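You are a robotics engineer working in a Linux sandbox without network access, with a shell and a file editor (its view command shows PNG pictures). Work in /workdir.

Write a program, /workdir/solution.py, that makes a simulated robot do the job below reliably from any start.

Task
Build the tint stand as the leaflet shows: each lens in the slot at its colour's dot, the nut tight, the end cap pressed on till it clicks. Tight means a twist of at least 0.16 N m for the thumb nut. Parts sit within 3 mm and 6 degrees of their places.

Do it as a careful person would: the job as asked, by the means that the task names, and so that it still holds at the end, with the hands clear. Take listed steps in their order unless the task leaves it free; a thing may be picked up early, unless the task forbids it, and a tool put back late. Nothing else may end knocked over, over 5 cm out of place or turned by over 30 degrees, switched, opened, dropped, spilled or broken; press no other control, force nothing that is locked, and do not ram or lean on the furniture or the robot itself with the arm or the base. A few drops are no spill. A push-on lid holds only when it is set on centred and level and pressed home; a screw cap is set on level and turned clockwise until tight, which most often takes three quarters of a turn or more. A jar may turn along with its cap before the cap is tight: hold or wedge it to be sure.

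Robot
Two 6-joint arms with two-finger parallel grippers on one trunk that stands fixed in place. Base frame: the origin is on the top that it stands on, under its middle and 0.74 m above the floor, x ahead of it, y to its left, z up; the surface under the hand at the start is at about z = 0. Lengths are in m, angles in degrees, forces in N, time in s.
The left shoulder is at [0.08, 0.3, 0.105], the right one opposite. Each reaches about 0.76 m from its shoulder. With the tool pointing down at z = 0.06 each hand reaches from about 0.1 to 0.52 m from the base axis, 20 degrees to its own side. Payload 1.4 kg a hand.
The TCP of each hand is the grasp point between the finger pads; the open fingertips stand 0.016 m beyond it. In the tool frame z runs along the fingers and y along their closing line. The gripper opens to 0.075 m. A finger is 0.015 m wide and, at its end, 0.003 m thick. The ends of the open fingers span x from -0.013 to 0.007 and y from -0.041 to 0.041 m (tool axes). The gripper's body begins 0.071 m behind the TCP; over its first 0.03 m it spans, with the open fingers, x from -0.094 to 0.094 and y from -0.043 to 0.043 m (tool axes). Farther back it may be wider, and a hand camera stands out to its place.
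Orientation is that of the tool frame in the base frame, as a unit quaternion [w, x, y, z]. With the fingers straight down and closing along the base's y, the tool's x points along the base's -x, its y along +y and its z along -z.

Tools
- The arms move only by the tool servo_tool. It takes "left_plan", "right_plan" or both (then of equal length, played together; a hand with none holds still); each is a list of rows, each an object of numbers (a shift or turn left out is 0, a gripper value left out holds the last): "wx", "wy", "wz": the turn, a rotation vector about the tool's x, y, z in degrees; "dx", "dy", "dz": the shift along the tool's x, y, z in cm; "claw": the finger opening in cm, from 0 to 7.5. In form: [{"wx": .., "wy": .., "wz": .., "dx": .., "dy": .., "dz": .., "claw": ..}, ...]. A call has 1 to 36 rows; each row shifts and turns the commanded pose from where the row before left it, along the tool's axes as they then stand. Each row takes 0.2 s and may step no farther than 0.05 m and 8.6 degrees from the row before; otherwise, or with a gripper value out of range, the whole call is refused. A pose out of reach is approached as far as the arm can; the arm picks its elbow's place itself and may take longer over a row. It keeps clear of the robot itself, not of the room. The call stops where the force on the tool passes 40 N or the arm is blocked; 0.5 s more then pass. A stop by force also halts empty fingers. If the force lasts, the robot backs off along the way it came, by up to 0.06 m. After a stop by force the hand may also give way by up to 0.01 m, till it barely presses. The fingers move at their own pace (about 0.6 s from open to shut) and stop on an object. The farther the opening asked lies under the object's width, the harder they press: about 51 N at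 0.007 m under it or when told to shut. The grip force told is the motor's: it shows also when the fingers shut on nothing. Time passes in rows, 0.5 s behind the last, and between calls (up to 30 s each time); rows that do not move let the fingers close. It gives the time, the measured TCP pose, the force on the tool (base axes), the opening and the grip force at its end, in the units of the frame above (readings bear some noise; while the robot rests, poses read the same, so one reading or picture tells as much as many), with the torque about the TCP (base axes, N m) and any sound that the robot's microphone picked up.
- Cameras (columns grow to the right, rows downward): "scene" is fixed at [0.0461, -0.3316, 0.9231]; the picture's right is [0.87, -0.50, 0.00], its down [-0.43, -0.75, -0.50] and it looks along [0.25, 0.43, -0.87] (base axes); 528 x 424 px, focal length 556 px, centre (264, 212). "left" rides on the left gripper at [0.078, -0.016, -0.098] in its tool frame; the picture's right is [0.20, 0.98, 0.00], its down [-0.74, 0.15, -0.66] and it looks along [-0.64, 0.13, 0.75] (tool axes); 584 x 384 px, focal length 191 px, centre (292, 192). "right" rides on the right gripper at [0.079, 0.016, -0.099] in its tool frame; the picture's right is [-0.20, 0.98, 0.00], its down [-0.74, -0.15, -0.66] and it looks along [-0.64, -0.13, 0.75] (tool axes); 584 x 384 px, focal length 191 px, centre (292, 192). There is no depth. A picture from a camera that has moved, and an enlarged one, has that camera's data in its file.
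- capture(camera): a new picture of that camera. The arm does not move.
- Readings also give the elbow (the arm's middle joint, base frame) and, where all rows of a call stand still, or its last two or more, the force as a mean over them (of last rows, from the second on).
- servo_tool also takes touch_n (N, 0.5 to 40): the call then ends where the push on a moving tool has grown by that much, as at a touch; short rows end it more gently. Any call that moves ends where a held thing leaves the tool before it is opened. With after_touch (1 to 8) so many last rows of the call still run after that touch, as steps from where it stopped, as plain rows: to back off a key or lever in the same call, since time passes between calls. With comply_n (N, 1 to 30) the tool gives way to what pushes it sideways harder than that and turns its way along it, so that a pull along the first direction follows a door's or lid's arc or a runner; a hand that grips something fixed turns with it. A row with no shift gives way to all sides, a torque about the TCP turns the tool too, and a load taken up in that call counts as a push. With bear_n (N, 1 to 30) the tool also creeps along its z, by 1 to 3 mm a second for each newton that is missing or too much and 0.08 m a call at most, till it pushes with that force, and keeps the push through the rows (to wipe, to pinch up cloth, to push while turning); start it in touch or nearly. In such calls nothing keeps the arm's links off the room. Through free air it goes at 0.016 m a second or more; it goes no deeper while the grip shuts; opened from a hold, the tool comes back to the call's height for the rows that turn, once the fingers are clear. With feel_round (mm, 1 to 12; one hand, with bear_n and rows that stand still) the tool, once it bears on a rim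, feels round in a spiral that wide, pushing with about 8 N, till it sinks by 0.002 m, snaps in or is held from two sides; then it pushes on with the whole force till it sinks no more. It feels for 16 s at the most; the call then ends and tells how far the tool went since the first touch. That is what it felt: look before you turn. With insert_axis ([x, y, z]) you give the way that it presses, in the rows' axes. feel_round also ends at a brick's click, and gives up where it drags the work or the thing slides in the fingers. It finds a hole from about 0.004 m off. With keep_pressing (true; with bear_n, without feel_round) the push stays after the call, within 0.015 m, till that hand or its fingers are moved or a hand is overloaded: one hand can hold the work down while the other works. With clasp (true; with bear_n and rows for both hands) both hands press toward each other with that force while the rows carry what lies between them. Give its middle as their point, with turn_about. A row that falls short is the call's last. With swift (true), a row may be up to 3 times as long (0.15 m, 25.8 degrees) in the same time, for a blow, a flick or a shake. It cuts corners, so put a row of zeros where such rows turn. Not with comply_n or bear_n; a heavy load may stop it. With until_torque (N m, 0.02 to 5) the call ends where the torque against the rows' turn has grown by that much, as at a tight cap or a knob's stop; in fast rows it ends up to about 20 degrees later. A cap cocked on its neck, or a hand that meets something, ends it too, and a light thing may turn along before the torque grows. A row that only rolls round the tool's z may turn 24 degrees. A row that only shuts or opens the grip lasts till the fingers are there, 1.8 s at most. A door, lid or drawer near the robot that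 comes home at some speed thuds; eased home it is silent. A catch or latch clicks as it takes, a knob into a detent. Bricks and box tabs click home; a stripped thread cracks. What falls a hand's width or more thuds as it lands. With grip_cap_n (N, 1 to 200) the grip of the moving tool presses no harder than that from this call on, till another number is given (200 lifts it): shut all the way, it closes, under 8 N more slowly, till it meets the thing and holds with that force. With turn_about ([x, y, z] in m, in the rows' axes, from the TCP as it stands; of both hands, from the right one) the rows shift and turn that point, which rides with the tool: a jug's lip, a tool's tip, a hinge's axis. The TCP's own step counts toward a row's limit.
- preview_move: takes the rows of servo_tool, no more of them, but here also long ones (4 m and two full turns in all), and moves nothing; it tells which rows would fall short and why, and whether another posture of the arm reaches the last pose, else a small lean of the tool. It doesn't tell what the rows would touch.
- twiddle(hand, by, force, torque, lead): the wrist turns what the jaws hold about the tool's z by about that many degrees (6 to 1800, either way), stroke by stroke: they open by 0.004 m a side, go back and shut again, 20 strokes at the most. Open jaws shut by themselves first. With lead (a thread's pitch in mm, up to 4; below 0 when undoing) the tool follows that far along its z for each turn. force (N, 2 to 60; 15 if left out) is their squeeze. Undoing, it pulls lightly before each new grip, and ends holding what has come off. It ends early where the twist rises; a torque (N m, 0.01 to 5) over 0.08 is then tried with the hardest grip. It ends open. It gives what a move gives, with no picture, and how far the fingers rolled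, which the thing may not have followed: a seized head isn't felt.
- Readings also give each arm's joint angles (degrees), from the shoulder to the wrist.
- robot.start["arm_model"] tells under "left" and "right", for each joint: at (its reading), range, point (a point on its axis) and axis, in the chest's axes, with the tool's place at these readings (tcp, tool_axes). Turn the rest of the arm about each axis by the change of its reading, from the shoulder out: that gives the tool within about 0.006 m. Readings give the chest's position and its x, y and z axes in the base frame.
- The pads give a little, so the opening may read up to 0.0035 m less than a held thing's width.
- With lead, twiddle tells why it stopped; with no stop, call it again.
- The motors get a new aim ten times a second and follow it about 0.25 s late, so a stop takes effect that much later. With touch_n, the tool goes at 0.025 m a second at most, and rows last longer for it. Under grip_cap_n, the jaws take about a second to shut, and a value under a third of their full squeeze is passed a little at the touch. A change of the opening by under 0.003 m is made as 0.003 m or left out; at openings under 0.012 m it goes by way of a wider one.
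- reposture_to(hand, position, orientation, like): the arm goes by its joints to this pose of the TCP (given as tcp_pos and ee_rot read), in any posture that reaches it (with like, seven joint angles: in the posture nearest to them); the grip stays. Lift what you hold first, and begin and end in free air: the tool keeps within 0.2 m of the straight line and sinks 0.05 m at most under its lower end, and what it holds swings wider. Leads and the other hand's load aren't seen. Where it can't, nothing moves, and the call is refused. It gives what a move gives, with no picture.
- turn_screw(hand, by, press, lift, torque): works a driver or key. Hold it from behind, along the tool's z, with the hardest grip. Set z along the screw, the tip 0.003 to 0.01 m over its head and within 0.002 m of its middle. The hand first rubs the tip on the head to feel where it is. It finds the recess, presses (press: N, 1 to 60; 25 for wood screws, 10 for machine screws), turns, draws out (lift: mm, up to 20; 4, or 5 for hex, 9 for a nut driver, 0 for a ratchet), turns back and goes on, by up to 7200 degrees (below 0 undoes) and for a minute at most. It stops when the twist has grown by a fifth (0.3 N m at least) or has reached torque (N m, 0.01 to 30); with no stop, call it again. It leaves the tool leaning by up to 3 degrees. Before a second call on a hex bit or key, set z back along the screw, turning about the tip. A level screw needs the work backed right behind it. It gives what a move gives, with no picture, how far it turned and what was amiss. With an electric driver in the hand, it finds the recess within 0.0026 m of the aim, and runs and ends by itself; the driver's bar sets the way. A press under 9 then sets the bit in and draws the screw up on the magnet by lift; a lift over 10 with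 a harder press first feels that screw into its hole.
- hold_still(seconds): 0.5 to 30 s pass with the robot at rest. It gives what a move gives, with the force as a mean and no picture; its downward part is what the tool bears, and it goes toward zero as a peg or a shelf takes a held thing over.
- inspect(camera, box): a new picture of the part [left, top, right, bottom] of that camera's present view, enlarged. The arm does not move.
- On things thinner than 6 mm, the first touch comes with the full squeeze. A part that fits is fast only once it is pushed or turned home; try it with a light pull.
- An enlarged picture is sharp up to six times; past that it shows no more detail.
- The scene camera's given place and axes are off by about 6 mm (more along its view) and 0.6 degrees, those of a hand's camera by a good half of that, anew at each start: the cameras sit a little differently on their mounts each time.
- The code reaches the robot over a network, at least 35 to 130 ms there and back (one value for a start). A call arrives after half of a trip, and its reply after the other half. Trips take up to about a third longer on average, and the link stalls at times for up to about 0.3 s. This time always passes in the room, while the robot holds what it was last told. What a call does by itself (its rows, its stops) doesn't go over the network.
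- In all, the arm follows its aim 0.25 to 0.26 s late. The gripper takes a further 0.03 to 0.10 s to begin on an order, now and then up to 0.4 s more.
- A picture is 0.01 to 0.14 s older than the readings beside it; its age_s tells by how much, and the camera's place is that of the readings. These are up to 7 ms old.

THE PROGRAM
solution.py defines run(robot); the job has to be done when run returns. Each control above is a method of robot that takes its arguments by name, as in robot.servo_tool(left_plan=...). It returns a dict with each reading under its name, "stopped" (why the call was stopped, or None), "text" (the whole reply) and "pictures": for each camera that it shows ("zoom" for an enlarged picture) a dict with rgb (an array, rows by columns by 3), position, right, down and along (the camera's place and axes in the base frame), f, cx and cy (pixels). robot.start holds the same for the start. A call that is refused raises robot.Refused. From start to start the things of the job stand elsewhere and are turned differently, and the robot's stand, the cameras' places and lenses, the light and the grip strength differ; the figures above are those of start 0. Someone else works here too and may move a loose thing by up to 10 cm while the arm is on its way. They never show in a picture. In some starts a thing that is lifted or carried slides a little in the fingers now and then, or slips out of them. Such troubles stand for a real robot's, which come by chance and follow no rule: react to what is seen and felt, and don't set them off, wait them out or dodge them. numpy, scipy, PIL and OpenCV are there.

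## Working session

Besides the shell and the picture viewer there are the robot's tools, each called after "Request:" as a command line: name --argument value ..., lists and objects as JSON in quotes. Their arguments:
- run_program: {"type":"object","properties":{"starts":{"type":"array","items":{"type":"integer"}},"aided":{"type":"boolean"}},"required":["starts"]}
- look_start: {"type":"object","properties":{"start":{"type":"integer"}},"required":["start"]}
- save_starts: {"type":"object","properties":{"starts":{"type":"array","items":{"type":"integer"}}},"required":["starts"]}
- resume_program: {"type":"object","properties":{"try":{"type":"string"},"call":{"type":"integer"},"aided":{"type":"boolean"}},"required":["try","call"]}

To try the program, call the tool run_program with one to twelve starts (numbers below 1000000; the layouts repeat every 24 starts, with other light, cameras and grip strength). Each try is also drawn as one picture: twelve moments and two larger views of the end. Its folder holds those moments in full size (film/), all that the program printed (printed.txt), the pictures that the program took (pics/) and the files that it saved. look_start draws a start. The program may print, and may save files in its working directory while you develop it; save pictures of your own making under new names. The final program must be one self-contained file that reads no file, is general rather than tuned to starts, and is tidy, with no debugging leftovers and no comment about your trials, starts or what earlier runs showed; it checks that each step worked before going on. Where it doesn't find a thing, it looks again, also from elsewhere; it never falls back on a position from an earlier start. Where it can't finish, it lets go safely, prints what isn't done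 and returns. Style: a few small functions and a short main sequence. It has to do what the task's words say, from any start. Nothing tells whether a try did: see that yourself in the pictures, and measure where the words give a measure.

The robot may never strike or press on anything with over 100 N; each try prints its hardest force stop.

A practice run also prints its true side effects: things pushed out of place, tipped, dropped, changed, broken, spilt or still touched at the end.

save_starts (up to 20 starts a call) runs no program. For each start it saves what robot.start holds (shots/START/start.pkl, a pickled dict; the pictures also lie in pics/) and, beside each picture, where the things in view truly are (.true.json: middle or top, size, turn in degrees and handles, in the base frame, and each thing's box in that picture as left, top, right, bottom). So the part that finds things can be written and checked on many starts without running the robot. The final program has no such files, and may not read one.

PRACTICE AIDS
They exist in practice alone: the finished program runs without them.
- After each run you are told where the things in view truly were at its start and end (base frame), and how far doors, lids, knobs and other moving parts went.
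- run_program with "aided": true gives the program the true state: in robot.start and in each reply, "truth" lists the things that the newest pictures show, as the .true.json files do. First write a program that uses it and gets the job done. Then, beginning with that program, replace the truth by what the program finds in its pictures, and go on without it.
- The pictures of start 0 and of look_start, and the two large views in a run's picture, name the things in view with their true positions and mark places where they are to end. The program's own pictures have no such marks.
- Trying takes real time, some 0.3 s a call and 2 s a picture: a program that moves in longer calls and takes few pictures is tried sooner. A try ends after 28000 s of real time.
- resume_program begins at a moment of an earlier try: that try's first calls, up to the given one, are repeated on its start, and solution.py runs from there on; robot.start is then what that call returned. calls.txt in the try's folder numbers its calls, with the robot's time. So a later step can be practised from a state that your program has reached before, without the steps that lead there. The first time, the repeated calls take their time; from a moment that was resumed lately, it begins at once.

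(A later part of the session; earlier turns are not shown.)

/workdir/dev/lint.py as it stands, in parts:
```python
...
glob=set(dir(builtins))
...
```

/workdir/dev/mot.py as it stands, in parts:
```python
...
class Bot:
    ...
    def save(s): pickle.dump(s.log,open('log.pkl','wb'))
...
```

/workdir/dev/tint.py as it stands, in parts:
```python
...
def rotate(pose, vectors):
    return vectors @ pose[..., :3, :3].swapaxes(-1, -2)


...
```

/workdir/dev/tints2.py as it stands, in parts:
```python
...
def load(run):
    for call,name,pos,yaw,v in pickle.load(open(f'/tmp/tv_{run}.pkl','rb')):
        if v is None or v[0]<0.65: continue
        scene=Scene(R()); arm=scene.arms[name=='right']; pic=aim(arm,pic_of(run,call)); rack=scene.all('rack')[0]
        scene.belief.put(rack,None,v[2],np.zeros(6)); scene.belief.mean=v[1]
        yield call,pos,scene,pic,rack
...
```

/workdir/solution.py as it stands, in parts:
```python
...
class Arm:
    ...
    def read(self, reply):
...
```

View /tmp/end063.png

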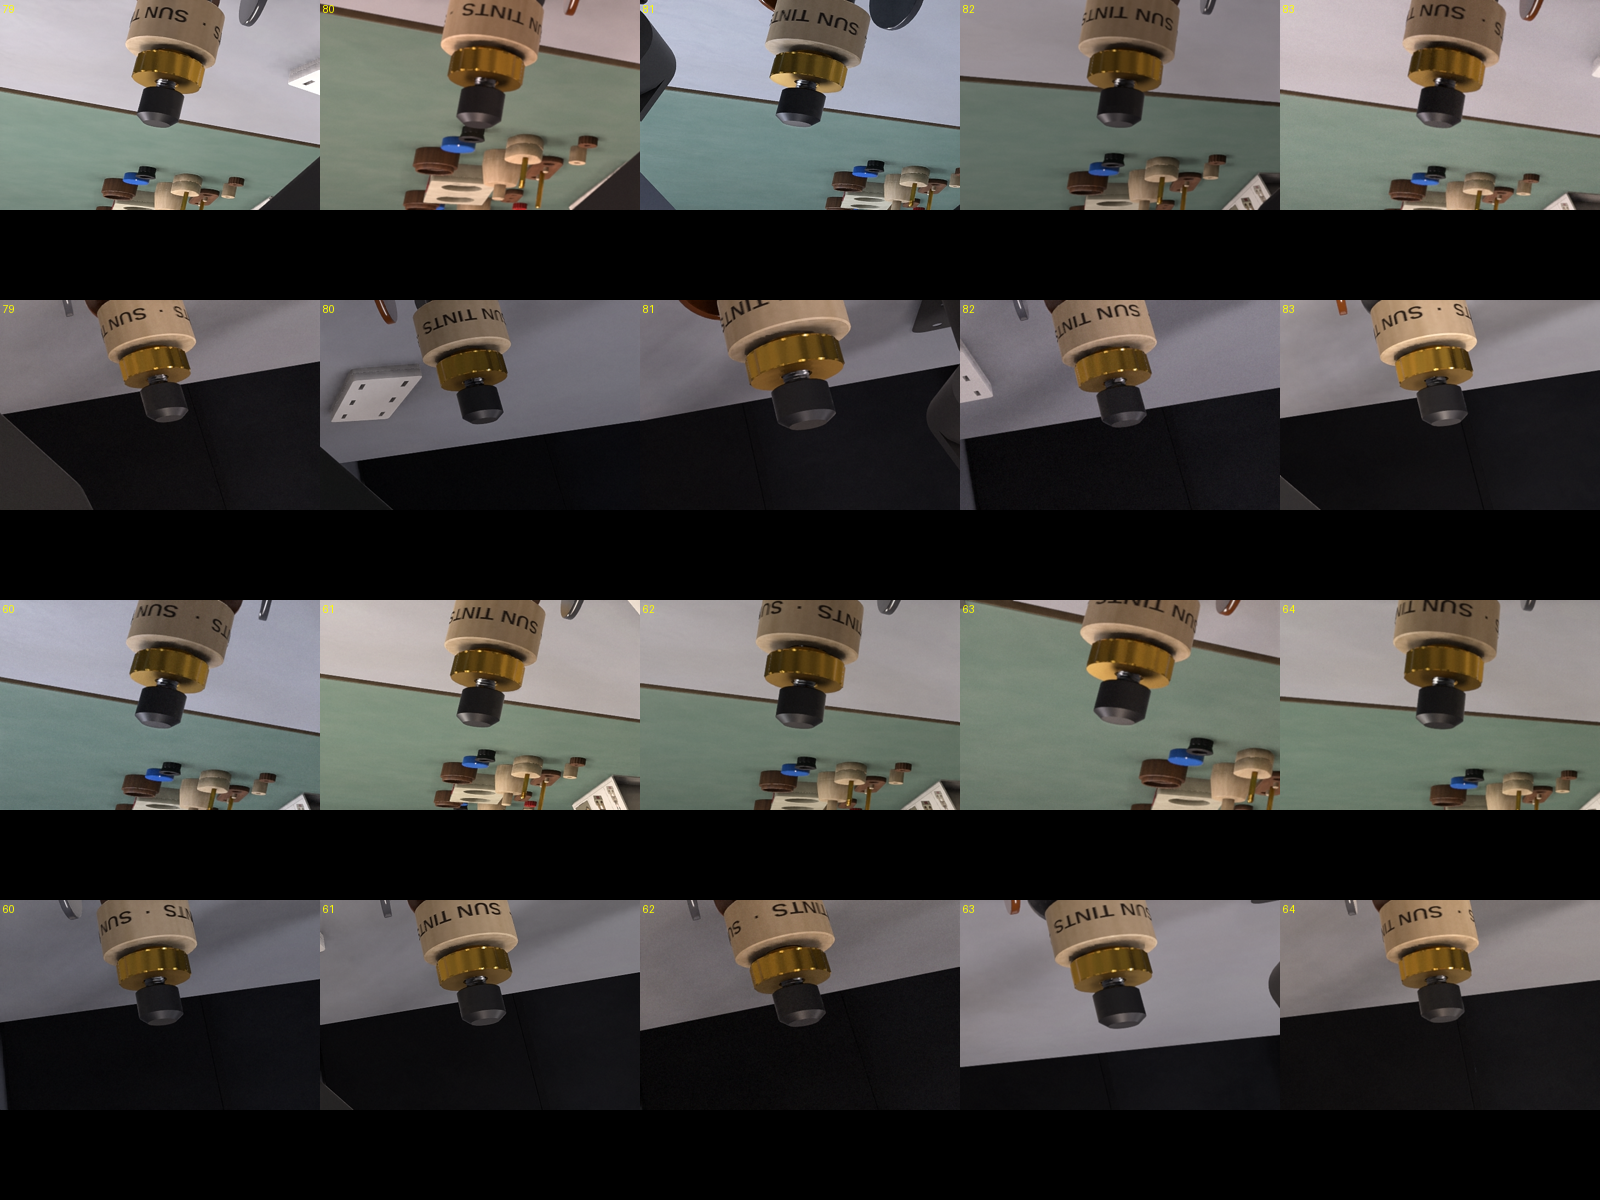

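```bash
cd /workdir; python3 - <<'E'
import glob,re,os,json
import numpy as np
from PIL import Image, ImageDraw
S=[79,80,81,82,83,60,61,62,63,64]
for s in S[:2]:
    fs=sorted(glob.glob(f'runs/063_start{s}/pics/*.png'),key=lambda p:int(os.path.basename(p).split('_')[0]))
    print(s,[os.path.basename(f) for f in fs[-16:]])
print(open(fs[-1].replace('.png','.json')).read()[:600])
print(Image.open('runs/063_start79/film/11_2149s.png').size)
E
grep -n "^def press_on" -A48 solution.py; grep -n "^def screw_on" -A50 solution.py
```

```text
79 ['1166_zoom.png', '1179_zoom.png', '1192_zoom.png', '1199_zoom.png', '1202_zoom.png', '1206_zoom.png', '1208_zoom.png', '1209_zoom.png', '1213_zoom.png', '1214_zoom.png', '1221_zoom.png', '1222_zoom.png', '1226_zoom.png', '1227_zoom.png', '1229_zoom.png', '1230_zoom.png']
80 ['1017_zoom.png', '1030_zoom.png', '1044_zoom.png', '1050_zoom.png', '1052_zoom.png', '1056_zoom.png', '1059_zoom.png', '1060_zoom.png', '1065_zoom.png', '1066_zoom.png', '1073_zoom.png', '1074_zoom.png', '1078_zoom.png', '1079_zoom.png', '1081_zoom.png', '1082_zoom.png']
{"position": [0.2334, -0.3478, 0.3063], "right": [-0.7801, 0.6237, -0.0498], "down": [0.1791, 0.2988, 0.9374], "along": [0.5995, 0.7223, -0.3448], "f": 1144.7, "cx": -517.1, "cy": 146.4, "age_s": 0.044}
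(640, 400)
1581:def press_onto_stud(scene, part, force):
1582-    """Feels a close-fitting part onto the stud; gives the arm and whether it clicked."""
1583-    stand, height = scene.stand, ON_STUD[part.kind]
1584-    arm, turned = bring_over_stud(scene, part, height)
1585-    hover = shift(z=STUD_TOP + 0.004) @ turned
1586-    for _ in range(5):
1587-        line_up(scene, arm, stand, hover, STUD)
1588-        arm.push(arm.tool_for(stand.pose() @ shift(z=-0.003) @ hover), stride=0.004)
1589-        heard = arm.feel_down(force, 4)
1590-        scene.belief.loosen(arm.wobble, 2 * WOBBLE)
1591-        look_twice(scene, stand, part, around=apply(stand.pose(), STUD))
1592-        off = origin(inv(stand.pose()) @ part.pose()) - [0, 0, height]
1593-        if norm(off[:2]) < 0.005 and off[2] < 0.004:
1594-            return arm, heard
1595-        arm.push(arm.tool_for(shift(z=STUD_TOP + 0.004 - height - off[2]) @ part.pose()))
1596-    raise Trouble(f"the {part} does not go onto the stud")
1597-
1598-
1599-def grip_nut(scene, arm, nut, step):
1600-    """Swings the open fingers back round the nut and grips it; gives the rows of a clockwise stroke."""
1601-    azimuths = facing(scene, arm) + np.arange(54, -55, -step)
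1602-    sinking = height_of(scene, nut) + PITCH * (azimuths - azimuths[0]) / 360
1603-    tools = scene.stand.pose() @ shift(z=sinking) @ grasps(nut.shape, azimuths)
1604-    behind = -bearing(arm.pose() @ inv(tools[0]))
1605-    back = azimuths[0] - behind * (1 - eased(abs(behind) / 7)[:, 0])
1606-    arm.play(arm.reading(scene.stand.pose() @ shift(z=sinking[0]) @ grasps(nut.shape, back)))
1607-    arm.rebase()
1608-    arm.grip(0)
1609-    if abs(arm.width - nut.shape.width + MM) > 0.003:
1610-        raise Trouble("missed the nut")
1611-    return arm.reading(tools[1:])
1612-
1613-
1614-def stroke(scene, arm, nut, carefully):
1615-    """Turns the nut by one stroke; tells whether it resisted or, when done carefully, whether it is tight."""
1616-    rows, start, twists = grip_nut(scene, arm, nut, 3 if carefully else 6), arm.pose(), [0]
1617-    if carefully:
1618-        for row in rows:
1619-            arm.play(row[None])
1620-            twists.append(arm.reply[arm.name + "_ft_torque"][2])
1621-            if min(twists[-2:]) > FIRM_TWIST:
1622-                break
1623-        firm = np.minimum(twists[1:], twists[:-1]).max() > LEAST_TWIST
1624-    else:
1625-        firm = arm.play(rows, rest=1, until_torque=0.15)
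1626-    turned = -bearing(arm.pose() @ inv(start))
1627-    arm.grip(0.04)
1628-    scene.belief.put(nut, scene.stand, shift(z=height_of(scene, nut) - PITCH * turned / 360), spread(0.2, 0.7, 0.5, 0))
1629-    scene.belief.loosen(scene.stand.slot, spread(0.4, 0, 0, 0.5))
--
1662:def press_on(scene, cap):
1663-    """Presses the cap onto the stud until it clicks."""
1664-    if cap.parent is scene.stand:
1665-        arm, heard = reach_round(scene, cap), False
1666-        arm.grip(0)
1667-    else:
1668-        arm, heard = press_onto_stud(scene, cap, 28)
1669-    heard = arm.feel_down(30, 1) or heard or arm.feel_down(30, 2)
1670-    leave_on_spindle(scene, arm, cap, shift(z=ON_STUD["cap"]), spread(0.3, 1.5, 1, 0))
1671-    if not heard:
1672-        raise Trouble("the cap did not click")
1673-
1674-
1675-# ---------------------------------------------------------------- a lens that has fallen
1676-
1677-TAB = oblong(-0.009, 0.009, -LENS_MIDDLE, -0.019)[[3, 0, 1, 2]]
1678-OUTLINE = moved(turn("x", 90), trace(level(np.r_[np.roll(circle(0.021), -40, 0)[:41], TAB], 0)))
1679-
1680-
1681-def likeness(picture, lens, table):
1682-    """How much each pixel's colour is like that of a lens, from 0 to 1, given the table's colour."""
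1683-    tints, wanted = picture.tones - table - WHITE, np.array(TINTS[lens.colour])
1684-    light, hue = tints.mean(2, keepdims=True), wanted - wanted.mean()
1685-    strength = np.clip((tints - light) @ hue / (hue @ hue), 0.6, 1.8)[..., None]
1686-    hue_miss = norm(tints - light - strength * hue, axis=2) / (0.12 + 0.2 * norm(hue))
1687-    return np.exp(-hue_miss ** 2 - ((light[..., 0] - wanted.mean()) / (0.3 + 0.7 * norm(hue))) ** 2).astype(np.float32)
1688-
1689-
1690-def surfaces(scene):
1691-    """Points over the table, the racks and the tiers, as high as a lying and as a standing lens."""
1692-    points = level(grid(*WORK_AREA, 0.005), 0.005)
1693-    for thing in scene.all("rack") + scene.all(*DOTS):
1694-        over = thing.shape.solids[0].heights(level(apply(inv(thing.pose()), points)[:, :2], 0.005)).max(1) < 0
1695-        points[over, 2] = origin(thing.pose())[2] + PLATE + 0.005
1696-    return np.r_[points, points + [0, 0, 0.022]]
1697-
1698-
1699-def colour_votes(scene, picture, lens, points):
1700-    """How much of the lens's colour a picture shows at each point, where no known thing accounts for it."""
1701-    arm = picture.arm
1702-    arm.table = np.median(sample(picture.tones, open_table(scene, picture)[1]), axis=0)
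1703-    like = likeness(picture, lens, arm.table)
1704-    patches = (cv2.GaussianBlur(like, (0, 0), 1.2) - 1.8 * cv2.GaussianBlur(like, (0, 0), 18))[..., None]
1705-    votes = sample(patches, picture.pixels(apply(inv(arm.camera()), points)))[:, 0]
1706-    votes[votes < 0.2] = 0
1707-    votes[votes > 0] *= scene.in_sight(picture, points[votes > 0], scene.belief.mean)
1708-    return votes
1709-
1710-
1644:def screw_on(scene, nut):
1645-    """Starts the nut on its thread and turns it down until it is tight on the drum."""
1646-    if nut.parent is not scene.stand:
1647-        arm, _ = press_onto_stud(scene, nut, 6)
1648-        leave_on_spindle(scene, arm, nut, shift(z=ON_STUD["nut"]), spread(0.3, 2, 1, 0))
1649-    arm = reach_round(scene, nut)
1650-    for count in range(45):
1651-        tight = stroke(scene, arm, nut, False) and stroke(scene, arm, nut, True)
1652-        if tight or count % 3 == 0:
1653-            look(scene, arm, nut)
1654-        if tight:
1655-            break
1656-    let_go(arm, nut, 0.04)
1657-    park(scene, arm)
1658-    if not tight or height_of(scene, nut) > seat_of(scene, nut) + 0.0025:
1659-        raise Trouble("the nut does not come down tight")
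1660-
1661-
1662-def press_on(scene, cap):
1663-    """Presses the cap onto the stud until it clicks."""
1664-    if cap.parent is scene.stand:
1665-        arm, heard = reach_round(scene, cap), False
1666-        arm.grip(0)
1667-    else:
1668-        arm, heard = press_onto_stud(scene, cap, 28)
1669-    heard = arm.feel_down(30, 1) or heard or arm.feel_down(30, 2)
1670-    leave_on_spindle(scene, arm, cap, shift(z=ON_STUD["cap"]), spread(0.3, 1.5, 1, 0))
1671-    if not heard:
1672-        raise Trouble("the cap did not click")
1673-
1674-
1675-# ---------------------------------------------------------------- a lens that has fallen
1676-
1677-TAB = oblong(-0.009, 0.009, -LENS_MIDDLE, -0.019)[[3, 0, 1, 2]]
1678-OUTLINE = moved(turn("x", 90), trace(level(np.r_[np.roll(circle(0.021), -40, 0)[:41], TAB], 0)))
1679-
1680-
1681-def likeness(picture, lens, table):
1682-    """How much each pixel's colour is like that of a lens, from 0 to 1, given the table's colour."""
1683-    tints, wanted = picture.tones - table - WHITE, np.array(TINTS[lens.colour])
1684-    light, hue = tints.mean(2, keepdims=True), wanted - wanted.mean()
1685-    strength = np.clip((tints - light) @ hue / (hue @ hue), 0.6, 1.8)[..., None]
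1686-    hue_miss = norm(tints - light - strength * hue, axis=2) / (0.12 + 0.2 * norm(hue))
1687-    return np.exp(-hue_miss ** 2 - ((light[..., 0] - wanted.mean()) / (0.3 + 0.7 * norm(hue))) ** 2).astype(np.float32)
1688-
1689-
1690-def surfaces(scene):
1691-    """Points over the table, the racks and the tiers, as high as a lying and as a standing lens."""
1692-    points = level(grid(*WORK_AREA, 0.005), 0.005)
1693-    for thing in scene.all("rack") + scene.all(*DOTS):
1694-        over = thing.shape.solids[0].heights(level(apply(inv(thing.pose()), points)[:, :2], 0.005)).max(1) < 0
```

```bash
cd /workdir; python3 - <<'E'
import glob,re,os,json
import numpy as np
from PIL import Image, ImageDraw
S=[79,80,81,82,83,60,61,62,63,64]
# pictures late in each run with the most coloured area: they show the lenses on the stand
W=Image.new('RGB',(4*440,5*290))
for i,s in enumerate(S):
    fs=sorted(glob.glob(f'runs/063_start{s}/pics/*.png'),key=lambda p:int(os.path.basename(p).split('_')[0]))
    fs=fs[int(len(fs)*0.68):]
    sc={'L':[],'R':[]}
    for f in fs:
        j=json.load(open(f.replace('.png','.json')))
        im=Image.open(f).convert('RGB')
        h=np.array(im.resize((146,96)).convert('HSV')).astype(int)
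        m=(h[...,1]>120)&(h[...,2]>50)
        hist=np.histogram(h[...,0][m],bins=12,range=(0,256))[0]
        sc['L' if j['position'][1]>0 else 'R'].append((np.log1p(hist/8).sum(),f))
    for k,side in enumerate('LR'):
        if not sc[side]: continue
        f=max(sc[side])[1]
        im=Image.open(f).convert('RGB').rotate(180); im.thumbnail((440,290))
        x,y=((i%2)*2+k)*440,(i//2)*290
        W.paste(im,(x,y)); ImageDraw.Draw(W).text((x+3,y+3),f'{s} {side} {os.path.basename(f)}',fill=(255,255,0))
W.save('/tmp/col063.png')
E
```

```text
(no output)
```

View /tmp/col063.png

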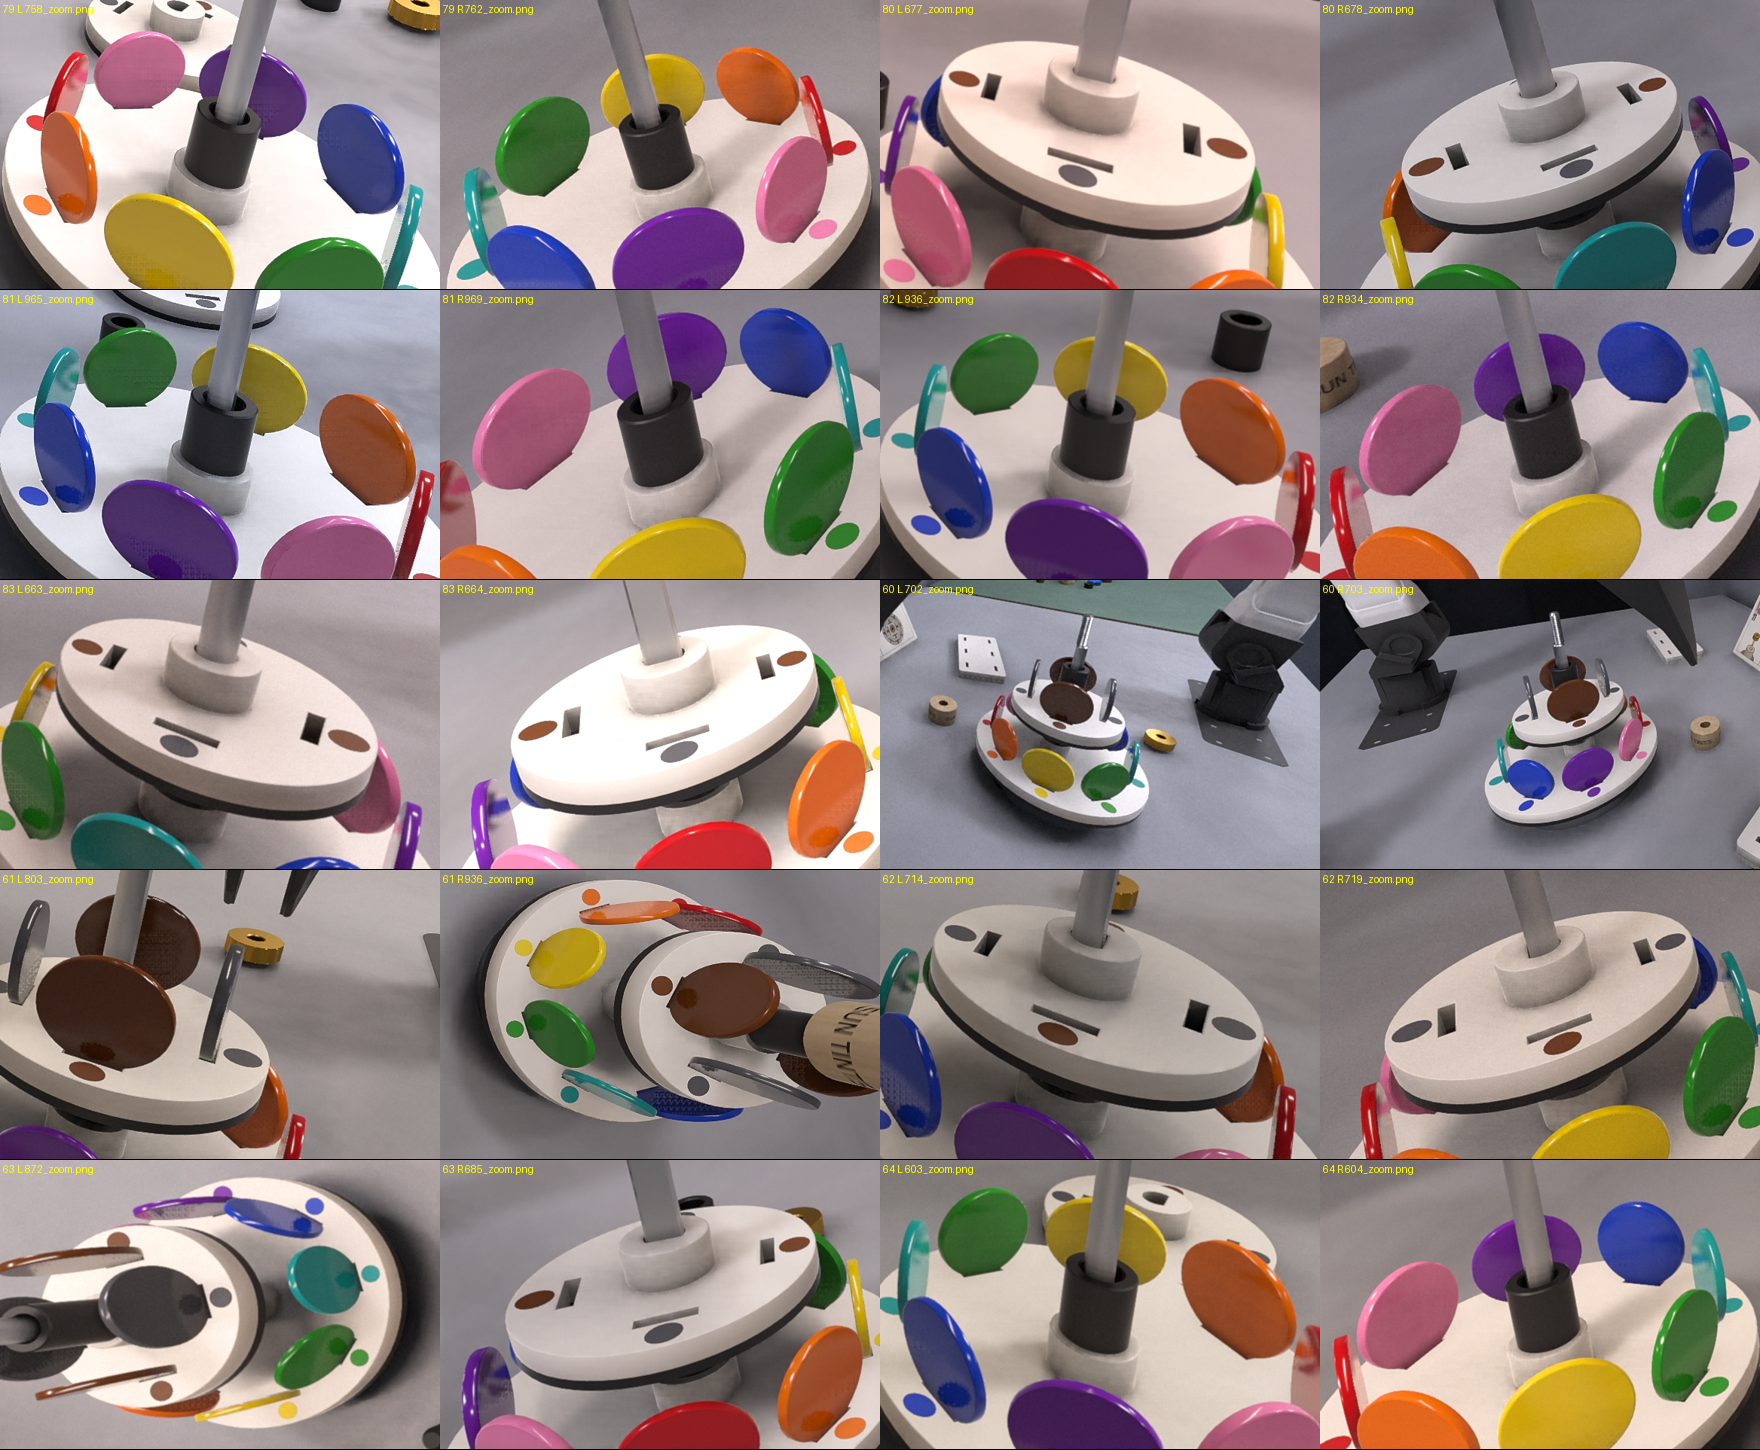

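```bash
cd /workdir; python3 - <<'E'
import glob,re,os,json
import numpy as np
from PIL import Image, ImageDraw
S=[79,80,81,82,83,60,61,62,63,64]
W=Image.new('RGB',(4*440,5*290))
for i,s in enumerate(S):
    fs=sorted(glob.glob(f'runs/063_start{s}/pics/*.png'),key=lambda p:int(os.path.basename(p).split('_')[0]))
    P=np.array([0.206,-0.034,0.105]) if s==81 else np.array([0.245,0.0,0.105])
    best={}
    for f in fs[int(len(fs)*0.78):]:
        j=json.load(open(f.replace('.png','.json')))
        d=P-np.array(j['position']); z=d@j['along']
        if z<=0: continue
        u=j['f']*(d@j['right'])/z+j['cx']; v=j['f']*(d@j['down'])/z+j['cy']; r=j['f']*0.05/z
        if 0.6*r<u<584-0.6*r and 0.5*r<v<384-0.5*r:
            best['L' if j['position'][1]>0 else 'R']=(f,u,v,r)
    for k,side in enumerate('LR'):
        if side not in best: continue
        f,u,v,r=best[side]; r*=1.5
        im=Image.open(f).convert('RGB').crop((int(u-1.5*r),int(v-r),int(u+1.5*r),int(v+r))).rotate(180).resize((435,290),Image.LANCZOS)
        x,y=((i%2)*2+k)*440,(i//2)*290
        W.paste(im,(x,y)); ImageDraw.Draw(W).text((x+3,y+3),f'{s} {side} {os.path.basename(f)}',fill=(255,255,0))
W.save('/tmp/top063.png')
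E
python3 dev/lint.py 2>&1 | tail -3; grep -n "open(\|pickle\|truth\|\.save(" solution.py | head; head -25 solution.py
```

```text
unused globals ['run']
unused attrs set()
unused function run
"""Builds the tint stand as its leaflet shows.

The hand cameras find the parts by fitting their edges. One Kalman filter holds the poses of
all things together with the errors of both arms, so every picture also calibrates the arms.
"""
from contextlib import suppress
from itertools import compress, product

import cv2
import numpy as np
from numpy.linalg import inv, norm
from scipy.optimize import linear_sum_assignment
from scipy.spatial import ConvexHull
from scipy.spatial.transform import Rotation

MM, DEG = 0.001, np.pi / 180


class Trouble(Exception):
    """A step did not work out."""


# ---------------------------------------------------------------- poses (4 x 4, also stacked)

def shift(x=0.0, y=0.0, z=0.0):
```

View /tmp/top063.png

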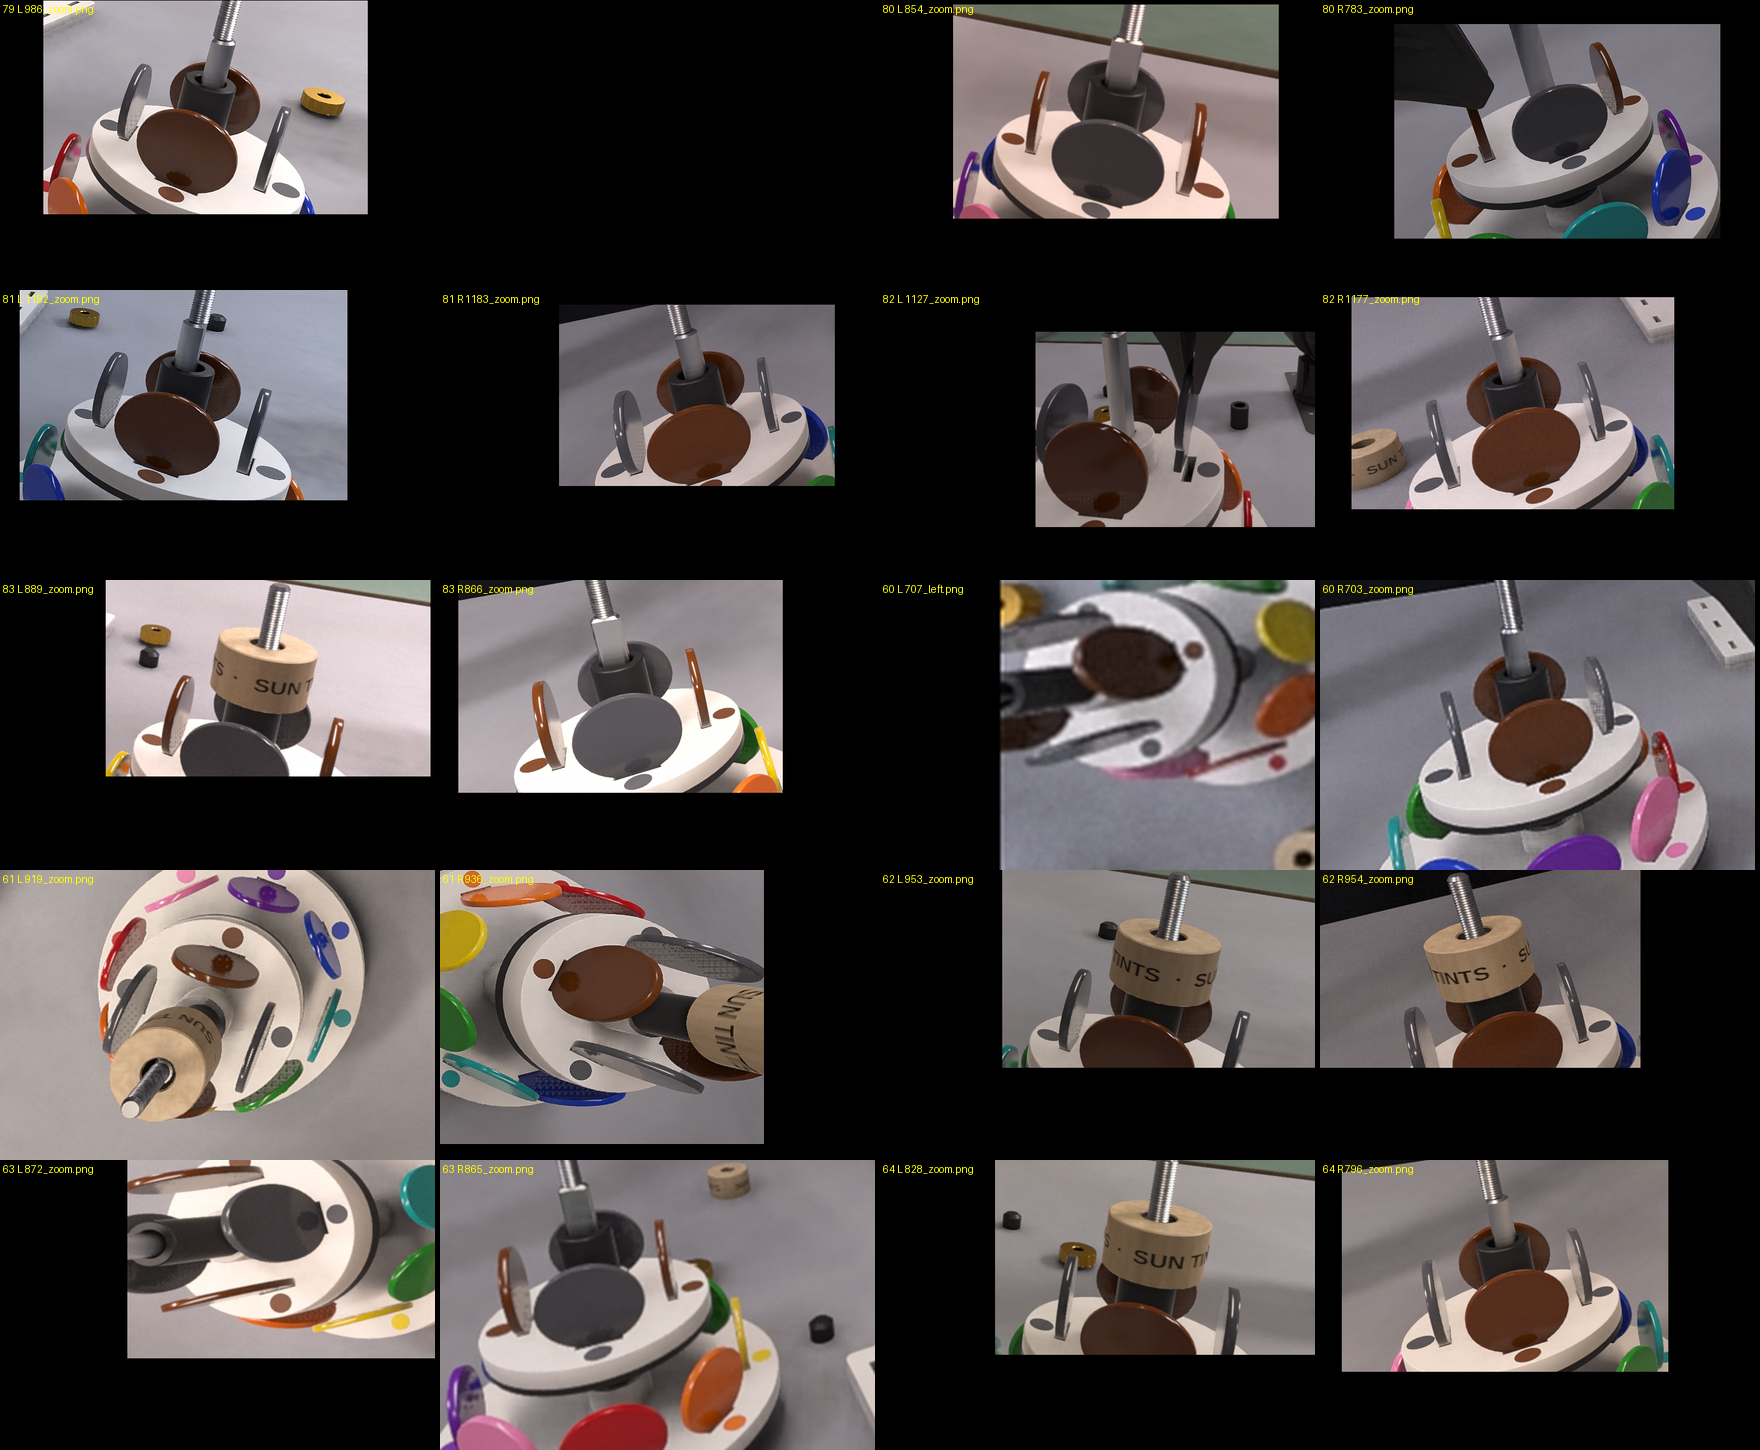

